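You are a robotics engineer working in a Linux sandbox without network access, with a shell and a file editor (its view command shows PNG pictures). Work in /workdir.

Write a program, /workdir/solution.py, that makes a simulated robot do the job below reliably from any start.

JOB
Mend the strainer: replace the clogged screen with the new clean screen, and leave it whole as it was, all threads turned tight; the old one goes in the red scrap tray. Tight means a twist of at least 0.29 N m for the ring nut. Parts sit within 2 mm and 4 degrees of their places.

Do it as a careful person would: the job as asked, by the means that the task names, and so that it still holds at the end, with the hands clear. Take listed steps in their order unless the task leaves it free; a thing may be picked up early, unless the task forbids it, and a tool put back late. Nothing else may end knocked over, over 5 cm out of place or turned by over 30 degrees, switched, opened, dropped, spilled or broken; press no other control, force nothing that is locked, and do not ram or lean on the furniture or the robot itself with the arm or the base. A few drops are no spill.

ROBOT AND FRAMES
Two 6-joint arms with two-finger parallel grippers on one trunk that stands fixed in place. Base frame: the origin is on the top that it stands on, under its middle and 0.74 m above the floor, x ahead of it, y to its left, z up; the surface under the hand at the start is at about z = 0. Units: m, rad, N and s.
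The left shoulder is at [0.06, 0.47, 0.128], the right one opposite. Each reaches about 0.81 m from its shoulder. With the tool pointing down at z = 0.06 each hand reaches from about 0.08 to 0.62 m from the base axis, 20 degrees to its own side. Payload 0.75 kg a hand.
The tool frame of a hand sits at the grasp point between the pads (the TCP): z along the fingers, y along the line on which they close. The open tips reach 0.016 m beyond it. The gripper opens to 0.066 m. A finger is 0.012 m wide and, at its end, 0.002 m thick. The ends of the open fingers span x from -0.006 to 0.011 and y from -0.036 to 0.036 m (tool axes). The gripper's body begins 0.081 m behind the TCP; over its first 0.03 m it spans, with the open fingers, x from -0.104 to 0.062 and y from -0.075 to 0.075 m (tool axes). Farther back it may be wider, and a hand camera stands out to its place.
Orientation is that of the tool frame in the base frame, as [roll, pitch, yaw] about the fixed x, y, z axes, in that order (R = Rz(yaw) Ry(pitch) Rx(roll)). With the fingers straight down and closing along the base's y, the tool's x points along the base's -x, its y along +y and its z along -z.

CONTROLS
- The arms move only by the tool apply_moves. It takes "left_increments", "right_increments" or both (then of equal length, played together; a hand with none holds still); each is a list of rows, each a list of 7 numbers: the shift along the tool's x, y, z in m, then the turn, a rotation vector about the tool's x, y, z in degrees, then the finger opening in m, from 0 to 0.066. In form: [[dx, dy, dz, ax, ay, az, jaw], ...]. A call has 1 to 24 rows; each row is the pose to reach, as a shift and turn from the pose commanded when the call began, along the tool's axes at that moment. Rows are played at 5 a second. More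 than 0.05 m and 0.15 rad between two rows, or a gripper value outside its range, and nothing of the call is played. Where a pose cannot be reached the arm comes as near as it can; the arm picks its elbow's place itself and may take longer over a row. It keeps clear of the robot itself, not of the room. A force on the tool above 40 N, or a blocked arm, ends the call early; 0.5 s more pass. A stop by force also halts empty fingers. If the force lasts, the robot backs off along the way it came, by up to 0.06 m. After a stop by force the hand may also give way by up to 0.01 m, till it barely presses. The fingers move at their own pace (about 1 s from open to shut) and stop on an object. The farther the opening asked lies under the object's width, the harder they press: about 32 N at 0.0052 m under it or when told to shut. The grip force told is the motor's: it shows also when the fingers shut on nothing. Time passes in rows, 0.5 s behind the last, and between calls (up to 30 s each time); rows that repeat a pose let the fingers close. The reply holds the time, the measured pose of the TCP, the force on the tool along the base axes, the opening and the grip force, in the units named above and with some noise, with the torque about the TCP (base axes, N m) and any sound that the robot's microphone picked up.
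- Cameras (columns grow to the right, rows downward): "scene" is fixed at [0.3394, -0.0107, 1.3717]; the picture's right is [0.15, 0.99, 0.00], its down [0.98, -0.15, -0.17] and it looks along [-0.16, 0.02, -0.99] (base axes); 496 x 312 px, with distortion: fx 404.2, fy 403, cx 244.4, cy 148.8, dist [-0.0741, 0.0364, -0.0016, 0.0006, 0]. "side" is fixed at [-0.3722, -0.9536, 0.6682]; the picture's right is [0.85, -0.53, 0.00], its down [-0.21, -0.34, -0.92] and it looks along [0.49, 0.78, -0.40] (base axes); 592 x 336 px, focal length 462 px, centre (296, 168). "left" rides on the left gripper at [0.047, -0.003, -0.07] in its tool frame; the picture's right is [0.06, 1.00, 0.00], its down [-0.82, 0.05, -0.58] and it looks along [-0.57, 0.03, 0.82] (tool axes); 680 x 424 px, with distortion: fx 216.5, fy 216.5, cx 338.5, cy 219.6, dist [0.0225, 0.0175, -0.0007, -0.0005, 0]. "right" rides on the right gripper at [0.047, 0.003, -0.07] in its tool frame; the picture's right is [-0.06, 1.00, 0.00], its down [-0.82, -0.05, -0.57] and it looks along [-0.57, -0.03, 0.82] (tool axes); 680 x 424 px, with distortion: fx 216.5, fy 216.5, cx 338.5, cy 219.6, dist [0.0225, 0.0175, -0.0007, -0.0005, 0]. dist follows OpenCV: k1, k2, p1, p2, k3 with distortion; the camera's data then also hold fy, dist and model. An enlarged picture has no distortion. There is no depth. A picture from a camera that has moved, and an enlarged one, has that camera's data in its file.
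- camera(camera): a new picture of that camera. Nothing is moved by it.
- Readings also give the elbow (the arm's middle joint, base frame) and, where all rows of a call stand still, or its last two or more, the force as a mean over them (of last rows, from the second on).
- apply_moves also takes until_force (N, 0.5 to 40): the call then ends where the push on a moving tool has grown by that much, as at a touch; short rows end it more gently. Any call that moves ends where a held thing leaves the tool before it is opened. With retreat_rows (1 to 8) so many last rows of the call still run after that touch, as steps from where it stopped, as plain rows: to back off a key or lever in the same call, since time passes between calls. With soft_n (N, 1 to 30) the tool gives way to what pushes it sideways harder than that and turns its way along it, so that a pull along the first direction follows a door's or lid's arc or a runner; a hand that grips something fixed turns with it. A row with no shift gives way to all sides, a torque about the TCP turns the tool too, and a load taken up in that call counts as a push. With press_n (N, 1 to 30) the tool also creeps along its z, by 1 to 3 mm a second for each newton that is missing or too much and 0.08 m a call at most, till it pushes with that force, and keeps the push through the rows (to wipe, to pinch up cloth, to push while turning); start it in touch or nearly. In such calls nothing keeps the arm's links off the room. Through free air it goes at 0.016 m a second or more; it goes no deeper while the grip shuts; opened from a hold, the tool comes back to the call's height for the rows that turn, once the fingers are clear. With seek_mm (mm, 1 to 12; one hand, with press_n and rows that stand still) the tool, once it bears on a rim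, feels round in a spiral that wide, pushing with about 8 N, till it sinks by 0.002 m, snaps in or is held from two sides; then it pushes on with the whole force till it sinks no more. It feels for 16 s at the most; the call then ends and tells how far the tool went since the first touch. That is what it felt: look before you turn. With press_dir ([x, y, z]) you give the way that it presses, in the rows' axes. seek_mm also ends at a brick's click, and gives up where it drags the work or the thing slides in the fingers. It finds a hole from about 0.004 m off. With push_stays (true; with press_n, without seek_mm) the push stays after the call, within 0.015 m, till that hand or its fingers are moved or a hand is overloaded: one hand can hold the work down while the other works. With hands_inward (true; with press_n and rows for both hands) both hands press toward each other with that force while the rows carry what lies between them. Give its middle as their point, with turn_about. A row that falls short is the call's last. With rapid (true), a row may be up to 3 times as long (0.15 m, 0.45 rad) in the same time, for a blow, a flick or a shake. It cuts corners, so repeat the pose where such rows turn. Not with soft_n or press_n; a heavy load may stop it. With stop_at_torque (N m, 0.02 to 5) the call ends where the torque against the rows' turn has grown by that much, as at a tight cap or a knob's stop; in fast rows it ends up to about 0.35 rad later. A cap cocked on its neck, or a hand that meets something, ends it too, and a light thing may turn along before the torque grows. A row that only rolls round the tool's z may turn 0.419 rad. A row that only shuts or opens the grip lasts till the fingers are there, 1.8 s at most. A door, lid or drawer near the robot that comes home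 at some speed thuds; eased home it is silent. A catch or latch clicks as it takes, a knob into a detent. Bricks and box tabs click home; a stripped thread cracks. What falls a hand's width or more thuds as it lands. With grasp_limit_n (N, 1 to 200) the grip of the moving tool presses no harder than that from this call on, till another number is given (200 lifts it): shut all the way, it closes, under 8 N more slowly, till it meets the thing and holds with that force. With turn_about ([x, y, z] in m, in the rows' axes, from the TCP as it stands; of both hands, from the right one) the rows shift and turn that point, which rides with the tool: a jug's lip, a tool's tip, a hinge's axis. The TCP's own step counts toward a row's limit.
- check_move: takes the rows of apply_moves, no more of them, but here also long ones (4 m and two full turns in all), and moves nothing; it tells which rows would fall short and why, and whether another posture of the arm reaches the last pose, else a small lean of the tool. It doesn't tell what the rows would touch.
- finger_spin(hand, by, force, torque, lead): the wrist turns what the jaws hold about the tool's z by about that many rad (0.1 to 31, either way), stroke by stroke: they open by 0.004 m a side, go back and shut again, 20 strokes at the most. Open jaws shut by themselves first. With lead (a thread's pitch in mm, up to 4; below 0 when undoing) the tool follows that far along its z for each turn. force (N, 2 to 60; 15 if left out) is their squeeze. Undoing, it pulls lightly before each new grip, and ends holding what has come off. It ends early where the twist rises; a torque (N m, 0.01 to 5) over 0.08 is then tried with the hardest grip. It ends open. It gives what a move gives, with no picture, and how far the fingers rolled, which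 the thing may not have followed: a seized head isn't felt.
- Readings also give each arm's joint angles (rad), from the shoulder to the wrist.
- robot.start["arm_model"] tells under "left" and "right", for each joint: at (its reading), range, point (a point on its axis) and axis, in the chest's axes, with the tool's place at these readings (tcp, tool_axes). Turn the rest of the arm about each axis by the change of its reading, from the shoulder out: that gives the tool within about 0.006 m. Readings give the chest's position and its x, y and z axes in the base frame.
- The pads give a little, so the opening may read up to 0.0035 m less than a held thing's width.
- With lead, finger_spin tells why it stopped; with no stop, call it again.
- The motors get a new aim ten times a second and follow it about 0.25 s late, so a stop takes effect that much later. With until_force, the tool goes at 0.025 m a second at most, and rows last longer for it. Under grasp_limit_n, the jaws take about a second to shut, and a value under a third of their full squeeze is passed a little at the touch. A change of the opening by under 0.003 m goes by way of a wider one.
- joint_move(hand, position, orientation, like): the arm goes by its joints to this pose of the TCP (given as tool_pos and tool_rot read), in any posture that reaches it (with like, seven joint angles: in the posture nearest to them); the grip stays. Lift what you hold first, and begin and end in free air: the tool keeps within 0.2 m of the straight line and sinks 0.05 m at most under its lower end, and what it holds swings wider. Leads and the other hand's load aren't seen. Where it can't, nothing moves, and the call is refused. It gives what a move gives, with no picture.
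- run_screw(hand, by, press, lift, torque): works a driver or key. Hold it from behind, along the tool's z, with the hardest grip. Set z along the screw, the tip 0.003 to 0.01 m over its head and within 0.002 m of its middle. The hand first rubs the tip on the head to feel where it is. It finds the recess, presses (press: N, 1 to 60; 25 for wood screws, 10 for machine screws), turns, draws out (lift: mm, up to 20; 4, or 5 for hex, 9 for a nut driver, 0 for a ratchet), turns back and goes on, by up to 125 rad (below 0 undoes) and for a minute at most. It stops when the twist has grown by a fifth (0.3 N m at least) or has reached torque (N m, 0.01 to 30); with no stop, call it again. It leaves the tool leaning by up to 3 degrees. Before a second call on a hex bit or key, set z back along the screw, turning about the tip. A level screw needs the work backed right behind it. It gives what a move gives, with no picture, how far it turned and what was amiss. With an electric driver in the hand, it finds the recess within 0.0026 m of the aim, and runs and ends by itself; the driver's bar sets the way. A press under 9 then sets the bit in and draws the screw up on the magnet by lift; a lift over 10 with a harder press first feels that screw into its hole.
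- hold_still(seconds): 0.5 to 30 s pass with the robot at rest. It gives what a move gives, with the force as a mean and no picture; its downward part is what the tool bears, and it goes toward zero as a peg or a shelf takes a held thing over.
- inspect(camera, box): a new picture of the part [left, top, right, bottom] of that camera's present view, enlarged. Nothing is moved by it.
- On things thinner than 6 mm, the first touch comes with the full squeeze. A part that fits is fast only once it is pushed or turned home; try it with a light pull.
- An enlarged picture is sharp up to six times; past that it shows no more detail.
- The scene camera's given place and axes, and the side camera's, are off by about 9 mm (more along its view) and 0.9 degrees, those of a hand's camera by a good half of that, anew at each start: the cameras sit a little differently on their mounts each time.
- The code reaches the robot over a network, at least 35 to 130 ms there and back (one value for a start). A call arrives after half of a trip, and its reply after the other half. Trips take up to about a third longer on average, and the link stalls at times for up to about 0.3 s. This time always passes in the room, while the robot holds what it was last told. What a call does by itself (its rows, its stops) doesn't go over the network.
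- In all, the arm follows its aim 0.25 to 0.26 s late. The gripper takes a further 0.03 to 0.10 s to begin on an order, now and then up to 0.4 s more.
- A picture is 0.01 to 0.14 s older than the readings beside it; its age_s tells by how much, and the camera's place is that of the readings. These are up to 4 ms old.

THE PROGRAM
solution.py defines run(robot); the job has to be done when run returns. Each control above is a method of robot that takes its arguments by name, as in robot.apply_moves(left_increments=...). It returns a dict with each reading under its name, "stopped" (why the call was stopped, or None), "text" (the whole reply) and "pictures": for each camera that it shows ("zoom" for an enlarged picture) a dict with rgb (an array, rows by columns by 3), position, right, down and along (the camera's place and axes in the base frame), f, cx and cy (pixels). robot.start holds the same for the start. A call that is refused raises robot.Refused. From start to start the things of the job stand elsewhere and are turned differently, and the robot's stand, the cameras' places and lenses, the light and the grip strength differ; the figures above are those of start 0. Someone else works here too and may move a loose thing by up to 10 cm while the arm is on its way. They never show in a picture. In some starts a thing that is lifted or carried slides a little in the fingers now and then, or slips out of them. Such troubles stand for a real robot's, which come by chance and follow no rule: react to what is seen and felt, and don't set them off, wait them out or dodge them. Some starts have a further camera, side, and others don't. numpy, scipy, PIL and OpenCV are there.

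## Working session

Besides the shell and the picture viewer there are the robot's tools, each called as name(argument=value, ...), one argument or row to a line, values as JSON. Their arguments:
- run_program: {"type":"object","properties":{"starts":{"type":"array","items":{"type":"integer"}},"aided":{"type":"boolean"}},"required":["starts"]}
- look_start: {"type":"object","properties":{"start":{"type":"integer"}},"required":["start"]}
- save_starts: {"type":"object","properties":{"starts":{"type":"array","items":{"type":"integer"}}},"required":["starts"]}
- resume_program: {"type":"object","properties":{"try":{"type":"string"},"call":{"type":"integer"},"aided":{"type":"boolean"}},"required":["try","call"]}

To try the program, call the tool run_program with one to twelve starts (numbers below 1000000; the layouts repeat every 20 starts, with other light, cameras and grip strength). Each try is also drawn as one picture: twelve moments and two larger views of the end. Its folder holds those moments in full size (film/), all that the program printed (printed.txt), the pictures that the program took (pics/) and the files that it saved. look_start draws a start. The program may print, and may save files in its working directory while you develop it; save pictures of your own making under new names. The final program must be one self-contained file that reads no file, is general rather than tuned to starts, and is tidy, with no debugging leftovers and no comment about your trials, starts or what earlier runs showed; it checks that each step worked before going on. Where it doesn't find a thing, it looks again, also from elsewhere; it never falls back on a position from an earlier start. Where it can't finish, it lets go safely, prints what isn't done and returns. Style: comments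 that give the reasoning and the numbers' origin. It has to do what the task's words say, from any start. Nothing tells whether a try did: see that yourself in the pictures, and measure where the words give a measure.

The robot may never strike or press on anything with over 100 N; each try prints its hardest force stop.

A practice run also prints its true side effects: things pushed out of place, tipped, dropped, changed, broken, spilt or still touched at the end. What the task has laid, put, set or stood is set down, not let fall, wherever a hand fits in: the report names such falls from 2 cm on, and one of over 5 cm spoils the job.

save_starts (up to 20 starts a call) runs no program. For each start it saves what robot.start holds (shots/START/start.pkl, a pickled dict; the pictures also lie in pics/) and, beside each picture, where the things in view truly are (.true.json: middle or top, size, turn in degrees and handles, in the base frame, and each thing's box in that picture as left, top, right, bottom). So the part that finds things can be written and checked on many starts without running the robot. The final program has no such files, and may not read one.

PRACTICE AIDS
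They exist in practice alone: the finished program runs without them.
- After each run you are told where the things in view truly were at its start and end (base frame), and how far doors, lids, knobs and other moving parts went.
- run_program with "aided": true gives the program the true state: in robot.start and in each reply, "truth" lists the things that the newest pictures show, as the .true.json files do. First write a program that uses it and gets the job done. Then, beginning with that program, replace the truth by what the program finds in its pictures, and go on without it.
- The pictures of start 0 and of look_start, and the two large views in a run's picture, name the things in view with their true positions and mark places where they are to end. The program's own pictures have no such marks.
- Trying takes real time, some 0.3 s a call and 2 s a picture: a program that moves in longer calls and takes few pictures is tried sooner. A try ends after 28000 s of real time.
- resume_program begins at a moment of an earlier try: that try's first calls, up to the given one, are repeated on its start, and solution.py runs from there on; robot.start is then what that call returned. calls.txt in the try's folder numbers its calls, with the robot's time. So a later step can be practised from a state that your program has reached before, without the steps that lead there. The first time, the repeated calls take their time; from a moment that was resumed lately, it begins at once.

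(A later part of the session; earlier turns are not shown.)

```bash
cd /workdir && cat src/c_arm.py src/c_room.py
```

```text
# ---------------------------------------------------------------- the arms

OPEN = 0.066
# How far the wrist goes from the shoulder. The stretched arm spans 0.606 m, but there the joints'
# friction alone reads as the 40 N that stop a move; at this distance it reads about 30 N.
REACH = 0.565
# Half the band within which friction holds each joint still while its command changes (rad),
# measured by stepping the command to and fro.
FRICTION_BAND = np.array([2.7, 18.0, 7.5, 2.0, 4.5, 3.5]) * 1e-3
# How far the joints' zeros (rad) and the arm's foot (m) are usually off their readings.
CALIBRATION_SPREAD = np.r_[np.array([0.7, 0.5, 0.6, 2.0, 2.0, 2.0]) * DEG, 7 * MM, 4 * MM, 4 * MM]


class Arm:
    """One arm, moved in true poses: readings are corrected by what its camera saw of the plate."""

    def __init__(self, robot, side):
        self.robot, self.side = robot, side
        start = robot.start
        model = start["arm_model"][side]
        used = [i for i, axis in enumerate(model["axis"]) if any(axis)]
        chest = frame(start["chest position"], np.array(start["chest axes"]).T)
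        self.axes = np.array(model["axis"])[used] @ chest[:3, :3].T
        self.axes /= norm(self.axes)[:, None]
        self.pivots = apply(chest, np.array(model["point"])[used])
        self.shoulder = self.pivots[1]
        self.zero = np.array(model["at"])[used]
        self.limits = np.array(model["range"])[used]
        u, _, vt = np.linalg.svd(np.array(model["tool_axes"]).T)
        self.home = chest @ frame(model["tcp"], u @ vt)
        self.hand_length = norm(self.home[:3, 3] - self.pivots[4])
        self.rest = downward([0.2, np.sign(self.shoulder[1]) * 0.3], 0.3, 0.0)
        self.used = used
        self.reach = REACH                  # for planning grips
        self.q = np.array(start[side + "_joint angles"])[used]
        self.calibration = np.zeros(9)      # joint zeros and the foot's shift
        self.sightings = []                 # joint readings with the tool's true pose at them
        self.touch_up = np.eye(4)           # what the last sighting added to the calibration
        self.jaw = OPEN
        self.read(start)
        self.aim = self.q                   # the joint angles that the last move aimed at
        self.bench_colour = None
        self.load = None                    # the thing in the fingers
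        self.gripped = self.held = None     # its pose in the tool's frame when taken, and when last seen
        self.lens = View(start["pictures"][side])
        self.told_mount = inverse(self.forward(self.q)[0]) @ self.lens.pose
        self.mount = self.told_mount

    # -- kinematics

    def forward(self, q):
        """The tool's pose at these joint angles, and its Jacobian."""
        pose, axes, pivots = np.eye(4), [], []
        for axis, pivot, angle in zip(self.axes, self.pivots, q - self.zero):
            axes.append(pose[:3, :3] @ axis)
            pivots.append(apply(pose, pivot))
            turn = rotation(axis * angle)
            pose = pose @ frame(pivot - turn @ pivot, turn)
        pose = pose @ self.home
        return pose, np.c_[np.cross(axes, pose[:3, 3] - np.array(pivots)), axes].T

    def solve(self, goal, q):
        """Joint angles near q for this pose, or None."""
        for _ in range(30):
            pose, jacobian = self.forward(q)
            miss = difference(goal, pose)
            if abs(miss).max() < 1e-6:
                return q
            step = np.linalg.solve(jacobian.T @ jacobian + 1e-7 * np.eye(6), jacobian.T @ miss)
            q = q + step * min(1, 0.4 / abs(step).max())
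        return None

    def modelled(self, q, calibration):
        return frame(calibration[6:]) @ self.forward(q + calibration[:6])[0]

    def pose_at(self, q):
        return self.touch_up @ self.modelled(q, self.calibration)

    @property
    def pose(self):
        return self.pose_at(self.q)

    def joints_for(self, goal, near):
        """The readings at which the tool truly is at goal, or None if it cannot be there."""
        offsets = self.calibration[:6]
        q = self.solve(frame(-self.calibration[6:]) @ inverse(self.touch_up) @ goal, near + offsets)
        if q is None:
            return None
        q = q - offsets
        return q if np.all((q > self.limits[:, 0] + 0.05) & (q < self.limits[:, 1] - 0.05)) else None

    def posture(self, goal, reach=REACH):
        """Joint angles for goal with the elbow up and bent, as at the start; None if out of reach."""
        wrist = apply(goal, [0, 0, -self.hand_length]) - self.shoulder
        if norm(wrist) > reach or norm(wrist[:2]) < 0.15:
            return None
        q, ahead = self.zero.copy(), self.home[:3, 3] - self.shoulder
        q[0] += self.axes[0, 2] * wrapped(np.arctan2(wrist[1], wrist[0]) - np.arctan2(ahead[1], ahead[0]))
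        turn = self.forward(q)[0][:3, :3].T @ goal[:3, :3]
        roll = np.sign(self.axes[5] @ self.home[:3, 2]) * np.arctan2(-turn[0, 1], turn[1, 1])
        q[5] = wrapped(q[5] + roll)
        q = self.joints_for(goal, q)
        return q if q is not None and q[4] > 0.25 and abs(q[5]) < 2.8 else None

    def lookout(self, place, z, yaw):
        """The pose over place, drawn toward the shoulder as far as the reach demands."""
        inward = (self.shoulder[:2] - place) / norm(self.shoulder[:2] - place)
        for back in np.arange(0, 0.4, 0.01):
            pose = downward(place + back * inward, z, yaw)
            if self.posture(pose) is not None:
                return pose
        raise Failed(f"the {self.side} arm cannot look at {place.round(3)}")

    def overhead(self, pose, z):
        """The pose raised to the height z, or as far toward it as the arm reaches."""
        for height in np.arange(z, pose[2, 3], -0.01):
            if self.posture(at_height(pose, height)) is not None:
                return at_height(pose, height)
        return pose

    def bearing(self, place):
        """The heading from the shoulder to place."""
        return np.arctan2(*(place[:2] - self.shoulder[:2])[::-1])

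    # -- readings and pictures

    def read(self, reply):
        self.reply = reply
        self.width = reply[self.side + "_gripper_width"]
        told = frame(reply[self.side + "_tool_pos"],
                     Rotation.from_euler("xyz", reply[self.side + "_tool_rot"]).as_matrix())
        # The tool's pose is told more finely than the joint angles, which come in whole milliradians.
        rounded = np.array(reply[self.side + "_joint angles"])[self.used]
        fine = self.solve(told, rounded)
        self.q = rounded if fine is None else fine

    def picture(self, points=None):
        """A picture of the hand's camera at its true pose; enlarged on these points, if given."""
        if points is None:
            picture = self.robot.camera(camera=self.side)["pictures"][self.side]
        else:
            picture = enlarged(self.robot, self.side, self.lens.posed(self.pose @ self.mount), points)
        fingers = finger_outlines(View(picture, self.mount), self.width)
        return View(picture, self.pose @ self.mount, self.bench_colour, fingers)

    def sharp_picture(self, points):
        """Like picture, in twice the detail: each quarter is enlarged by itself."""
        whole = self.picture(points)
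        view = View(dict(rgb=cv2.resize(whole.rgb, None, fx=2, fy=2), f=2 * whole.focal[0],
                         cx=2 * whole.centre[0] + 0.5, cy=2 * whole.centre[1] + 0.5), whole.pose,
                    whole.bench_colour, [2 * outline for outline in whole.fingers])
        width, height = whole.size
        for left, top in product((0, width), (0, height)):
            pixels = np.stack(np.meshgrid(left + np.arange(width), top + np.arange(height)), -1)
            rays = apply(view.pose, np.dstack([(pixels - view.centre) / view.focal, np.ones((height, width))]))
            part = self.picture(rays[::height - 1, ::width - 1].reshape(-1, 3))
            pixels = part.project(rays)
            np.copyto(view.rgb[top:top + height, left:left + width], sample(part.rgb, pixels),
                      where=part.shows(pixels, 0)[..., None])
        return view

    def find_plate(self, place, points):
        """The plate's pose near place, or None. A blurry camera shows the screws only when enlarged further."""
        seen = search_plate(self.picture(points), place)
        return search_plate(self.sharp_picture(points), place) if seen is None else seen

    def calibrate_mount(self):
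        corners = [[x, y, z] for x, z in ((0.022, 0.016), (-0.02, -0.015)) for y in (-0.056, 0.056)]
        view = self.picture(apply(self.pose, corners))
        mount = fit_mount(view.posed(self.told_mount), self.jaw)
        if mount is not None:
            self.mount = mount
        return mount is not None

    def calibrate(self, plate, plate_is_known):
        """Fit the joints' zeros to the sightings; the plate's place and turn too, if still open."""
        def placed(x):
            return plate if plate_is_known else nudged(plate, np.r_[x[9:11], 0, 0, 0, x[11]])

        def misses(x):
            poses = [difference(placed(x) @ tool, self.modelled(q, x[:9])) for q, tool in self.sightings]
            return np.r_[(np.array(poses) / np.r_[[0.5 * MM] * 3, [0.15 * DEG] * 3]).ravel(), x / spread]
        spread = np.r_[CALIBRATION_SPREAD, 0.1, 0.1, 1.0]
        x = least_squares(misses, np.r_[self.calibration, 0, 0, 0], x_scale=spread).x
        self.calibration, self.touch_up = x[:9], np.eye(4)
        return placed(x)

    def sight(self, plate, points=()):
        """Correct the pose by a picture of the plate's screws, which also shows these points."""
        screws, spread = around(plate, (0.04, 0.068), (0.01, 0.035)), np.r_[[2 * MM] * 3, [0.4 * DEG] * 3]
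        view = self.picture(np.vstack([screws, *points]))
        seen, count = refine_plate(view, plate, spread, 5 * MM)
        if not count:
            seen, count = refine_plate(self.sharp_picture(screws), plate, spread, 5 * MM)
        self.touch_up = plate @ inverse(seen) @ self.touch_up
        return view.posed(self.pose @ self.mount)

    # -- motion

    def play(self, path, blind=False, band=FRICTION_BAND, **options):
        """Go through these joint angles. Gives why the robot stopped early, or None.

        Each joint's command leads by the friction band the way it turns, and ends in the band's
        middle, where the joint does not creep. Rows count from the last command, which no reading
        tells. In free air it is taken to lie at the joints, which corrects any sag. In touch that
        would add up to ever more force, so a blind move counts from where the last one aimed.
        """
        aim, lead = self.aim if blind else self.q, np.zeros(6)
        commands = [self.forward(aim)[0]]
        for q in path:
            turning = abs(q - aim) > 0.8e-3
            aim, lead = np.where(turning, q, aim), np.where(turning, np.sign(q - aim) * band, lead)
            last = commands[-1]
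            step = difference(self.forward(aim + lead)[0], last)
            count = int(max(norm(step[:3]) / 0.045, norm(step[3:]) / 0.14)) + 1     # a row's limits
            commands += [nudged(last, step * (k + 1) / count) for k in range(count)]
        commands += [commands[-1], self.forward(aim)[0]]
        for first in range(0, len(commands) - 1, 24):
            shifts = [inverse(commands[first]) @ pose for pose in commands[first + 1:first + 25]]
            rows = [[*shift[:3, 3].tolist(), *(rotation_vector(shift[:3, :3]) / DEG).tolist(), self.jaw]
                    for shift in shifts]
            self.read(self.robot.apply_moves(**{self.side + "_increments": rows}, **options))
            if self.reply["stopped"]:
                self.aim = self.q
                return self.reply["stopped"]
        self.aim = aim
        return None

    @property
    def aimed(self):
        return self.pose_at(self.aim)

    def line(self, q, goal, pace=0.025, turn_pace=0.125):
        """Joint angles from q straight to goal, by at most pace (m) and turn_pace (rad) a row."""
        start, path = self.pose_at(q), [q]
        change = difference(goal, start)
        count = int(max(norm(change[:3]) / pace, norm(change[3:]) / turn_pace)) + 1
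        for k in range(1, count + 1):
            path.append(self.joints_for(nudged(start, change * k / count), path[-1]))
            if path[-1] is None:
                raise Mishap(f"the {self.side} arm cannot reach {goal[:3, 3].round(3)}")
        return path[1:]

    def sweep(self, q, end):
        """Joint angles evenly from q to end: unlike a line, this never winds the wrist past its stop."""
        count = int(max(norm(self.pose_at(end)[:3, 3] - self.pose_at(q)[:3, 3]) / 0.025,
                        abs(end - q).max() / 0.11)) + 1
        return [q + (end - q) * (k + 1) / count for k in range(count)]

    def go(self, path, **options):
        stop = self.play(path, **options)
        if stop:
            if "force" in stop:
                self.reach = max(self.reach - 0.01, 0.53)   # in case it was the friction
            raise Mishap(f"the {self.side} arm was stopped: {stop}")

    def move(self, goal, pace=0.025, blind=False):
        self.go(self.line(self.aim if blind else self.q, goal, pace), blind=blind)

    def swing(self, goal):
        self.go(self.sweep(self.q, self.posture(goal)))

    def settle(self, goal, within=0.7 * MM, lever=0.0, pace=0.012):
        """Go to goal and correct what friction leaves, judged at the point lever beyond the TCP."""
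        for _ in range(4):
            miss = apply(goal, [0, 0, lever]) - apply(self.pose, [0, 0, lever])
            turn = norm(difference(goal, self.pose)[3:])
            if norm(miss[:2]) < within and abs(miss[2]) < 2 * within and turn < within / MM * 1.5 * DEG:
                return
            self.move(goal, pace)

    def relax(self):
        """Take back whatever the command lies beyond the thing that the hand touches."""
        self.play([self.q], blind=True, band=0.0)

    def set_jaw(self, width, **options):
        self.jaw = float(width)
        self.play([self.aim] * 2, blind=True, **options)


def enlarged(robot, camera, view, points):
    """A new picture of the part of this camera's view that holds the points."""
    pixels = view.project(points)
    low = np.clip(pixels.min(0), 0, view.size - 30)
    high = np.clip(pixels.max(0), low + 30, view.size)
    return robot.inspect(camera=camera, box=[int(v) for v in (*low, *high)])["pictures"]["zoom"]


# ---------------------------------------------------------------- free space

STRAINER = "strainer"
# Points on the outside of the hand's body (tool frame), from the robot's description.
BODY = np.array([[x, side * y, z] for x, y in ((62, 30), (40, 75), (-40, 75), (-104, 30))
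                 for side in (-1, 1) for z in (-81, -125)]) * MM


def finger_points(width):
    """Points on the outer faces of the two fingers, which flare toward the body."""
    return np.array([[3 * MM, side * (width / 2 + y * MM), z * MM]
                     for y, z in ((2, 14), (11, -5), (25, -35), (40, -60)) for side in (-1, 1)])


class Room:
    """What stands on the bench. All counts as solid until a camera has seen bare bench through it."""

    STEP = 0.01
    CORNER = np.array([-0.2, -0.6, 0.0])

    def __init__(self):
        self.cells = self.CORNER + self.STEP * np.stack(np.mgrid[:90, :120, :32], -1)
        self.solid = self.cells[..., 2] < 0.275         # nothing on the bench is higher than the leaflet
        self.posts = {}                                 # known things, as posts: x, y, radius, height
        self.field = None

    def carve(self, view):
        pixels = view.project(self.cells)
        clear = view.shows(pixels) & (view.depth(self.cells) > 0.05) & (sample(bare_bench(view), pixels) > 0.9)
        self.solid &= ~np.logical_or.accumulate(clear, axis=2)
        self.field = None

    def note(self, name, pose, posts):
        """Replace what the cameras left standing there by the thing's known shape."""
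        self.posts[name] = np.array([[*apply(pose, offset)[:2], radius, height] for offset, radius, height in posts])
        for x, y, radius, _ in self.posts[name]:
            self.solid[norm(self.cells[:, :, 0, :2] - [x, y]) < radius + 0.02] = False
        self.field = None

    def note_thing(self, thing, pose):
        if thing is TRAY:
            posts = [([x, y, 0], 0.04, 0.035) for x in (-0.035, 0.035) for y in (-0.025, 0.025)]
        elif lean(pose) < 20 * DEG:
            posts = [([0, 0, 0], thing.radius, pose[2, 3] + thing.top)]
        else:
            posts = [([0, 0, z], thing.radius, apply(pose, [0, 0, z])[2] + thing.radius)
                     for z in np.linspace(-thing.half, thing.top, 3)]
        self.note(thing.name, pose, posts)

    def map_gaps(self, points):
        """How far the points are from what the cameras left standing; negative inside it."""
        if self.field is None:
            inside, outside = map(ndimage.distance_transform_edt, (self.solid, ~self.solid))
            self.field = self.STEP * np.where(self.solid, 0.5 - inside, outside - 0.5)
        index = np.moveaxis((points - self.CORNER) / self.STEP, -1, 0)
        return ndimage.map_coordinates(self.field, index, order=1, mode="nearest")

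    def is_built_up(self, place):
        """Whether something tall stands there. A part that shows there is a print on the leaflet."""
        return STRAINER in self.posts and self.map_gaps(np.array([[*place, 0.13]]))[0] < -0.01

    def known_gaps(self, points, without=()):
        """How far the points are from the known things; negative inside one."""
        gaps = np.ones(points.shape[:-1])
        for x, y, radius, height in [post for name in self.posts if name not in without for post in self.posts[name]]:
            beside, above = norm(points[..., :2] - [x, y]) - radius, points[..., 2] - height
            gaps = np.minimum(gaps, np.where((beside > 0) & (above > 0), np.hypot(beside, above),
                                             np.maximum(beside, above)))
        return gaps

    def crowding(self, poses, slim, without=(), floor=-1.0):
        """Two costs for each tool pose: how far the body and the slim points (fingers, load) cut into their margins.

        The first is for the map, which errs on the safe side: it takes the leaning leaflet for a wall.
        The second is for the known things and the bench, where a cut is real and so weighs far more.
        """
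        margins = np.r_[np.full(len(BODY), 0.03), np.full(len(slim), 0.018)]
        floors = np.r_[np.zeros(len(BODY)), np.full(len(slim), floor)]
        points = np.array([apply(pose, np.vstack([BODY, slim])) for pose in poses])
        gaps = self.map_gaps(points), np.minimum(self.known_gaps(points, without), points[..., 2] - floors)
        return (np.maximum(0, 1 - np.array(gaps) / margins) ** 2).sum(2) * [[1], [30]]
```

```bash
cd /workdir && cat src/d_a_place.py src/d_b_carry.py
```

```text
# ---------------------------------------------------------------- the workplace

# Heights of the parts' middles over the bench, as measured on the strainer. The loose nut rests on
# the top of its thread.
SCREEN_SEATED, NUT_TIGHT, NUT_LOOSE = 66 * MM, 46 * MM, 55 * MM


class Workplace:
    """The two arms and what they know of the bench: finding things and getting about."""

    def __init__(self, robot):
        self.robot = robot
        self.arms = [Arm(robot, side) for side in ("left", "right")]
        self.room = Room()
        self.scene = View(robot.start["pictures"]["scene"])
        self.scene.bench_colour = bench_colour(self.scene)
        self.scene_shift = np.eye(4)    # what brings the scene camera into line with the hands' cameras
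        self.plate = None
        self.turner = None              # the arm nearer the strainer, which works the nut
        # Whole pictures for the map, with the joint angles: their true poses are known only later.
        self.shots = [(arm, arm.q, arm.lens.picture) for arm in self.arms]
        self.places = {}                # where each loose thing was last seen
        self.glimpses = {}              # where it last showed from afar, which may be 2 cm off

    def on_head(self, z):
        return raised(self.plate, z)

    def at_strainer(self, pose):
        return apart(pose, self.plate) < 0.015

    def names_at_strainer(self):
        return [STRAINER] + [thing.name for thing, pose in self.places.items() if self.at_strainer(pose)]

    def by_strainer(self, place, beside=0.02, beyond=0.042):
        """Whether place is this near the plate (80 x 136 mm); by default, so that a thing may lean on it or a barb."""
        return np.all(abs(apply(inverse(self.plate), [*place[:2], 0])[:2]) < [0.04 + beside, 0.068 + beyond])

    def remember(self, thing, pose):
        self.places[thing] = pose
        self.room.note_thing(thing, pose)

    def forget(self, thing):
        self.places.pop(thing, None)
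        self.room.posts.pop(thing.name, None)

    def nearest_arm(self, place):
        return min((arm for arm in self.arms if arm.load is None), key=lambda arm: norm(arm.shoulder[:2] - place))

    # -- the first look round

    def survey(self):
        """Find the strainer, calibrate both arms on its screws and map the bench."""
        for arm in self.arms:
            arm.move(arm.rest)      # back toward the shoulder, away from whatever stands ahead
            view = arm.picture()
            arm.bench_colour = bench_colour(view)
            self.shots.append((arm, arm.q, view.picture))
            self.calibrate_mount(arm)
        if self.plate is None:
            self.find_strainer()
        for arm in sorted(self.arms, key=lambda arm: arm is not self.turner):
            self.calibrate(arm)
            arm.swing(arm.lookout(self.plate[:2, 3], 0.25, 0.0))
            arm.swing(arm.rest)
        nut = recognise(self.scene_picture(around(self.plate, (0.07, 0.07), (0, 0.06))), COVER, self.plate[:2, 3],
                        NUT_TIGHT - COVER.half)
        if nut is not None:
            self.scene_shift = frame([*(self.plate - nut)[:2, 3], 0]) @ self.scene_shift
        for arm, q, picture in self.shots:
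            self.room.carve(View(picture, arm.pose_at(q) @ arm.mount, arm.bench_colour))
        self.room.note(STRAINER, self.plate,
                       [([0, 0, 0], 0.03, 0.047)] + [([0, y, 0], 0.04, 0.036) for y in (-0.045, 0, 0.045)])
        self.remember(COVER, self.on_head(NUT_TIGHT))
        self.remember(CLOGGED, self.on_head(SCREEN_SEATED))
        self.locate(TRAY)
        self.locate(CLEAN)

    @staticmethod
    def calibrate_mount(arm):
        """The fingers show only against a light background, so turn the hand until they have one."""
        for yaw in (0, -50, 50, -100, 100):
            if yaw:
                arm.move(spun(arm.rest, np.sign(arm.shoulder[1]) * yaw * DEG))
            if arm.calibrate_mount():
                return
        raise Failed(f"the {arm.side} camera does not show its fingers clearly")

    def find_strainer(self):
        """Find the blue nut and confirm it by the plate's screws."""
        for picture in self.cameras():
            nut = self.sight_from(picture, COVER, NUT_TIGHT - COVER.half)
            if nut is not None:
                place = nut[:2, 3]
                arm = self.nearest_arm(place)
                for back, yaw in ((0.02, 0), (0.05, 40), (0.0, -40)):
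                    arm.swing(arm.lookout(place - [back, 0], 0.29, yaw * DEG))
                    seen = arm.find_plate(place, around(upright(place, 0), (0.09, 0.09), (0, 0.04)))
                    if seen is not None:
                        self.plate, self.turner = upright(seen[:2, 3], 0, np.arctan2(seen[1, 0], seen[0, 0])), arm
                        return
        raise Failed("the strainer is nowhere to be seen")

    def calibrate(self, arm):
        """Fit the arm to sightings of the plate in several postures."""
        side = np.sign(arm.shoulder[1])
        # Shift from the plate (m), height (m) and the camera's heading from the arm's own (degrees).
        for x, y, z, yaw in ((-0.02, 0, 0.25, 70), (-0.03, 0.07, 0.21, 10), (-0.01, -0.03, 0.2, -70),
                             (0, 0.01, 0.16, 0), (-0.02, 0.03, 0.17, 90), (0, 0, 0.17, -90), (0, 0.04, 0.18, 40)):
            if len(arm.sightings) == 4:
                break
            place = self.plate[:2, 3]
            arm.swing(arm.lookout(place + [x, side * y], z, arm.bearing(place) + side * yaw * DEG))
            self.shots.append((arm, arm.q, arm.picture().picture))
            half = 0.072 if arm.sightings else 0.095
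            seen = arm.find_plate(place, around(self.plate, (half - 0.025, half), (0, 0.04)))
            if seen is not None:
                if seen[:3, 0] @ self.plate[:3, 0] < 0:     # the plate looks the same turned about
                    seen = seen @ upright([0, 0], 0, np.pi)
                arm.sightings.append((arm.q, inverse(seen) @ arm.pose))
                self.plate = arm.calibrate(self.plate, plate_is_known=arm is not self.turner)
        if len(arm.sightings) < 2:
            raise Failed(f"the {arm.side} camera does not show the strainer's screws")

    # -- finding things

    def scene_picture(self, points=None):
        if points is None:
            picture = self.robot.camera(camera="scene")["pictures"]["scene"]
        else:
            picture = enlarged(self.robot, "scene", self.scene.posed(self.scene_shift @ self.scene.pose), points)
        return View(picture, self.scene_shift @ View(picture).pose, self.scene.bench_colour)

    def cameras(self, moving=True):
        """Ways to take a picture: as things stand, with the hands out of the way, then from new places."""
        pictures = [self.scene_picture] + [arm.picture for arm in self.arms]
        yield from pictures
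        if not moving:
            return
        free = [arm for arm in self.arms if arm.load is None]
        for arm in free:
            self.withdraw(arm)
        yield from pictures
        for x, y, yaw in ((0.16, 0.1, 0), (0.1, 0.1, -120), (0.3, 0.2, -30), (0.25, 0.35, 40), (0.0, 0.22, -120)):
            for arm in free:
                side = np.sign(arm.shoulder[1])
                self.travel(arm, arm.lookout(np.array([x, side * y]), 0.3, side * yaw * DEG))
                yield arm.picture
                self.withdraw(arm)
            yield self.scene_picture

    def sight_from(self, picture, thing, floor=0.0, closely=False):
        """The thing's pose if this camera shows it. With closely, a hand goes to look where it is by the strainer."""
        places = [place for place in candidates(picture(), thing) if not self.room.is_built_up(place)]
        for place in places[:6]:
            if closely and self.by_strainer(place):
                pose = self.look_closely(thing, place)
            else:
                half = thing.radius + 0.04
                pose = recognise(picture(around(upright(place, 0), (half, half), (0, 0.06))), thing, place, floor)
            if pose is not None and not self.room.is_built_up(pose[:2, 3]):
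                return pose
        return None

    def look_closely(self, thing, place):
        """The pose of a thing that may have fallen onto the strainer, at any height and slant."""
        view = self.overlook(place).sight(self.plate, around(upright(place, 0), (0.06, 0.06), (0, 0.1)))
        pose = track(view, thing, self.on_head(NUT_LOOSE if thing is COVER else SCREEN_SEATED), STAYING, 8 * MM)
        if pose is None:
            pose = self.on_bench(view, thing, place)
        return recognise(view, thing, place, 0.02, leaning=True) if pose is None else pose

    def on_bench(self, view, thing, place):
        """The pose of the thing if it rests on the bench near place, which it cannot where the plate is."""
        pose = recognise(view, thing, place)
        return None if pose is None or self.by_strainer(pose[:3, 3], 0.008, 0.008) else pose

    def locate(self, thing):
        """Where the thing was last seen; if that no longer holds, it is searched for."""
        cameras = self.cameras()
        while thing not in self.places:
            picture = next(cameras, None)
            if picture is None:
                raise Failed(f"the {thing.name} is nowhere to be seen")
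            pose = self.sight_from(picture, thing, closely=thing is not TRAY)
            if pose is not None:
                self.remember(thing, pose)
        return self.places[thing]

    def glance(self, thing):
        """Note it if a camera shows, as things stand, that someone has moved the thing."""
        for picture in self.cameras(moving=False):
            pose = self.sight_from(picture, thing)
            if pose is not None:
                if all(apart(pose, known[thing]) > 0.02 for known in (self.places, self.glimpses) if thing in known):
                    self.remember(thing, pose)
                self.glimpses[thing] = pose
                return

    def examine(self, arm, thing, pose):
        """The thing's pose from close by, given roughly where it is; None if it is not there."""
        half = max(thing.radius, thing.half) + (0.008 if self.at_strainer(pose) else 0.025)
        box = around(frame(pose[:3, 3]), (half, half), (-thing.half, thing.half + 0.005))
        view = arm.sight(self.plate, box) if self.by_strainer(pose[:3, 3]) else arm.picture(box)
        seen = track(view, thing, pose, STAYING, 12 * MM)
        return self.on_bench(view, thing, pose[:2, 3]) if seen is None else seen

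    def measure(self, thing):
        """Go and examine the thing with a free hand; if it is not there, search for it."""
        for _ in range(2):
            pose = self.locate(thing)
            seen = self.examine(self.overlook(pose[:2, 3]), thing, pose)
            if seen is not None:
                self.remember(thing, seen)
                break
            self.forget(thing)
        return self.locate(thing)

    # -- getting about

    def travel(self, arm, goal):
        """Go to goal by the lowest way that keeps clear, if need be by way of the resting place."""
        for other in self.arms:
            if other is not arm and other.load is None and goal is not arm.rest:
                self.withdraw(other)
        slim = finger_points(arm.jaw if arm.load is None else arm.load.width)
        if arm.load is not None:
            slim = np.vstack([slim, apply(arm.held, arm.load.points[::10])])
        ways = []
        for z in (0.0, 0.1, 0.12, 0.14, 0.165, 0.2, 0.24):
            over = arm.posture(arm.overhead(goal, z))
            for detour in ([], [arm.posture(at_height(arm.rest, max(z, 0.15)))]) if over is not None else ():
                try:
                    path = arm.line(arm.q, arm.overhead(arm.pose, z))
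                    for q in detour + [over]:
                        path += arm.sweep(path[-1], q)
                    path += arm.line(over, goal)
                except Mishap:
                    continue
                crowding = self.room.crowding([arm.pose_at(q) for q in path], slim, floor=0.0)
                ways.append((crowding.max(1).sum() + z + 0.3 * len(detour), path))
            if ways and min(cost for cost, _ in ways) < z + 0.02:
                break
        if not ways:
            raise Mishap(f"the {arm.side} arm finds no way to {goal[:3, 3].round(3)}")
        arm.go(min(ways, key=lambda way: way[0])[1])

    def withdraw(self, arm):
        if apart(arm.pose, arm.rest) > 0.03:
            self.travel(arm, arm.rest)

    def overlook(self, place):
        """Bring the nearer hand over place, clear of the whole strainer's height. Gives that arm."""
        arm = self.nearest_arm(place)
        poses = [arm.lookout(place, 0.15, arm.bearing(place) + yaw * DEG) for yaw in (0, -40, 40, -80, 80)]
        self.travel(arm, poses[self.room.crowding(poses, finger_points(OPEN)).sum(0).argmin()])
        return arm


# ---------------------------------------------------------------- picking and placing

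HOVER = 0.06                    # over a grip: the fingertips clear the thing's top by 2 cm
SPINS = np.arange(0, 360, 15) * DEG
# A hand tipped this far costs as much as one of its corners touching the map: tipping is mostly for reach.
DEAR_PITCH = 12 * DEG
# The nut sinks onto the bowl's flange when the bowl is lifted: from the head, and from the bench.
SINK_ON_HEAD, SINK_ON_BENCH = NUT_LOOSE - NUT_TIGHT, 5 * MM


def grip_pose(thing, pose, yaw, pitch):
    """The tool's pose on the thing. On one that lies, the fingers close across it, nearest to yaw."""
    axis = pose[:3, 2] * np.copysign(1, pose[2, 2])
    point = pose[:3, 3] + thing.grip * axis[2] * axis
    if lean(pose) > 20 * DEG:
        yaw += wrapped(2 * (np.arctan2(axis[1], axis[0]) - yaw)) / 2
        point[2] += 5 * MM      # the tipped fingers' corners reach 19 mm under the TCP, the screen only 16
    return downward(point, point[2], yaw, pitch)


def in_fingers(tool, pose):
    """A round thing's pose in the tool's frame: its z toward the hand, its y squared by the closing jaws."""
    held = inverse(tool) @ pose
    axis = held[:3, 2] * np.copysign(1, -held[2, 2])
    return tipped(frame(held[:3, 3] * [1, 0, 1]), np.arctan2(axis[0], axis[2]))


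def holds(goals, held):
    """The tool poses that put a round thing, held like this, at one of the goals."""
    return [spun(goal, spin) @ inverse(held) for goal in goals for spin in SPINS]


class Carrier(Workplace):
    """Takes things up and sets them down, by sight."""

    def hung(self, thing, pose):
        """The pose that the thing's coloured part takes when the gripped part is lifted from there."""
        if thing is not COVER:
            return pose
        return raised(pose, -(SINK_ON_HEAD if self.at_strainer(pose) else SINK_ON_BENCH))

    def best_pose(self, arm, tools, thing, pose, hover=HOVER):
        """The cost and the best of these tool poses for work on the thing at pose, reached also from above."""
        tools = [tool for tool in tools if tool[2, 2] < -0.45]
        without = [thing.name] + self.names_at_strainer() * bool(self.at_strainer(pose))
        costs = self.room.crowding(tools, finger_points(OPEN), without).sum(0) if tools else np.zeros(0)
        # The arm gives way most easily across its own plane, and a held part pivots most easily
        # along the tool's x: with the two together, the arm yields before the part does.
        costs += [0.15 * abs(tool[:2, 0] @ heading(arm.bearing(tool[:3, 3]))) + (lean(tool) / DEAR_PITCH) ** 2
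                  for tool in tools]
        for k in np.argsort(costs):
            if all(arm.posture(raised(tools[k], up), arm.reach) is not None for up in (hover, 0)):
                return costs[k], tools[k]
        return np.inf, None

    def plan_grip(self, thing, pose, goals):
        """The arm, yaw and pitch to take the thing from pose such that it can also be brought to a goal."""
        best = (np.inf,)
        for pitch in np.array([0, 10, 15, 20, 25, 30, -30, 40, -40, 50, -50]) * DEG:
            if (pitch / DEAR_PITCH) ** 2 > best[0] or (pitch < 0 and thing is COVER and lean(pose) < 20 * DEG):
                continue        # tipped back, the camera would look down the bowl, which hides the nut
            for arm in self.arms:
                grips = [grip_pose(thing, pose, yaw, pitch) for yaw in SPINS]
                cost, grip = self.best_pose(arm, grips, thing, pose)
                if grip is not None:
                    cost += self.best_pose(arm, holds(goals, in_fingers(grip, pose)), thing, goals[0])[0]
                    cost += 0.1 * (arm is not self.turner)
                    if cost < best[0]:
                        best = (cost, arm, np.arctan2(-grip[0, 1], grip[1, 1]), pitch)
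        if best[0] == np.inf:
            raise Failed(f"no arm can bring the {thing.name} where it belongs")
        return best[1:]

    def pick(self, thing, goals):
        """Close a hand on the thing, looking again at each stage of the approach. Gives that arm."""
        pose = self.locate(thing)
        arm, yaw, pitch = self.plan_grip(thing, self.hung(thing, pose), goals)
        self.travel(arm, raised(grip_pose(thing, self.hung(thing, pose), yaw, pitch), HOVER))
        for height, leeway in ((0.025, 0.025), (0.0, 0.008), (0.0, 0.008)):
            seen = self.examine(arm, thing, pose)
            if seen is None:
                self.forget(thing)
                raise Mishap(f"the {thing.name} is no longer where it was")
            self.remember(thing, seen)
            if apart(seen, pose) > leeway or abs(seen[:3, 2] @ pose[:3, 2]) < np.cos(20 * DEG):
                raise Mishap(f"the {thing.name} has moved")
            pose = seen
            grip = grip_pose(thing, self.hung(thing, pose), yaw, pitch)
            if apart(grip, arm.pose) > 5 * MM:
                arm.move(at_height(grip, arm.pose[2, 3]))
            arm.settle(raised(grip, height), within=(1.5 if height else 0.8) * MM)
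        arm.set_jaw(0.0)
        self.forget(thing)
        if abs(arm.width - thing.width) > 4 * MM:
            raise Mishap(f"the fingers did not close on the {thing.name}")
        arm.load = thing
        arm.gripped = arm.held = in_fingers(arm.pose, self.hung(thing, pose))
        return arm

    def lift(self, arm, height, firm=False):
        arm.move(raised(arm.pose, height), pace=7 * MM)
        self.check_hold(arm, firm)

    @staticmethod
    def check_hold(arm, firm=False):
        """Measure how the load sits in the fingers.

        A slide's length shows only to about 5 mm: enough to set the load down, not to fit it into the
        strainer. That needs a firm hold.
        """
        thing, gripped = arm.load, arm.gripped
        if abs(arm.width - thing.width) > 5 * MM:
            raise Mishap(f"the {thing.name} has slipped from the fingers")
        box = around(arm.pose @ gripped, (thing.radius + 0.01,) * 2, (-thing.half - 0.022, thing.half + 0.006))
        view = arm.picture(box).posed(arm.mount)

        def fit(start, spread):
            return fit_near(view, thing, start, spread, 15 * MM, pivot=np.eye(4))
        held, badness = fit(gripped, IN_HAND)
        if badness > 0.15 or norm(difference(held, gripped)[:3]) > 3 * MM:
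            slid = inverse(arm.pose) @ raised(arm.pose @ gripped, -14 * MM)
            held, badness = min((held, badness + 0.03), fit(gripped, PIVOTED), fit(slid, SLID), key=lambda fit: fit[1])
        if badness > MISFIT:
            raise Mishap(f"the {thing.name} does not show in the fingers")
        arm.held = held
        if firm and norm(difference(held, gripped)[:3]) > 8 * MM:
            raise Mishap(f"the {thing.name} has slid in the fingers")

    def hover(self, arm, goals, height):
        """Bring the load to this height over a goal. Gives that goal, turned as suits the arm."""
        _, tool = self.best_pose(arm, holds(goals, arm.held), arm.load, goals[0], height)
        if tool is None:
            raise Mishap(f"the {arm.side} arm cannot put the {arm.load.name} down as it is held")
        self.travel(arm, raised(tool, height))
        return tool @ arm.held

    def align(self, arm, goal):
        """Bring the load, wherever it has slid to in the fingers, to goal: within 1 mm over the strainer."""
        precise = self.at_strainer(goal)
        within = (1 if precise else 3) * MM
        for _ in range(5):
            arm.settle(goal @ inverse(arm.held), 0.6 * within, lever=0.035)
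            if precise:
                arm.sight(self.plate)
            self.check_hold(arm, firm=precise)
            miss = difference(goal, arm.pose @ arm.held)
            if norm(miss[:2]) < within and abs(miss[2]) < 3 * within and norm(miss[3:5]) < 2.5 * DEG:
                return

    @staticmethod
    def lower(arm, goal):
        """Go down in 4 mm steps until the hand stays behind. Gives how far above goal the load came to rest.

        The soft arm then presses with a few newtons, too little for the force reading to tell.
        Friction too can keep it 4 mm behind, but stalls it only on the first step.
        """
        tool, before = goal @ inverse(arm.held), np.inf
        arm.relax()
        for height in np.arange(-10 * MM, arm.pose[2, 3] - tool[2, 3] - 2 * MM, 4 * MM)[::-1]:
            arm.move(raised(tool, height), pace=2 * MM, blind=True)
            z = arm.pose[2, 3]
            if z - arm.aimed[2, 3] > (3.5 if before - z < 1.5 * MM else 7) * MM:
                break
            before = z
        short = arm.pose[2, 3] - tool[2, 3]
        arm.relax()
        return short

    def let_go(self, arm, pose):
        """Open by 8 mm a side, which stays clear of the tray's walls, and rise off the thing left at pose."""
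        thing, arm.load = arm.load, None
        arm.set_jaw(thing.width + 16 * MM)
        self.remember(thing, raised(pose, pose[2, 3] - self.hung(thing, pose)[2, 3]))
        arm.move(raised(arm.pose, HOVER), pace=8 * MM)
        arm.set_jaw(OPEN)

    def parking(self, arm, thing):
        """The poses in which the thing may rest on a bare spot near the strainer, on this arm's side."""
        x, y = np.meshgrid(np.arange(-0.2, 0.21, 0.01), np.arange(-0.3, 0.31, 0.01))
        spots = self.plate[:3, 3] + np.stack([x, y, 0 * x + 0.01], -1).reshape(-1, 3)
        reach = norm(spots[:, :2] - arm.shoulder[:2])
        room = np.minimum(self.room.map_gaps(spots), self.room.known_gaps(spots))
        score = (np.minimum(room, 0.09) - 0.1 * norm(spots - self.plate[:3, 3])
                 - 0.1 * abs(reach - 0.3) - (reach < 0.22) - (reach > 0.5))
        return [self.hung(thing, pose) for pose in thing.rests(spots[score.argmax()])]

    def recover(self):
        """Set down what a hand still holds, and get the hands off everything."""
        for arm in self.arms:
            arm.read(self.robot.hold_still(seconds=0.5))
            arm.relax()
            if arm.load is not None and arm.width < 8 * MM:
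                arm.load = None
            if arm.load is None and arm.jaw < OPEN:
                arm.set_jaw(OPEN, grasp_limit_n=200)
            if arm.pose[2, 3] < 0.13:
                arm.move(arm.overhead(arm.pose, 0.15 if arm.load is COVER else 0.13), pace=8 * MM)
            if arm.load is not None:
                goal = self.hover(arm, self.parking(arm, arm.load), 0.035)
                self.lower(arm, goal)
                self.let_go(arm, goal)
```

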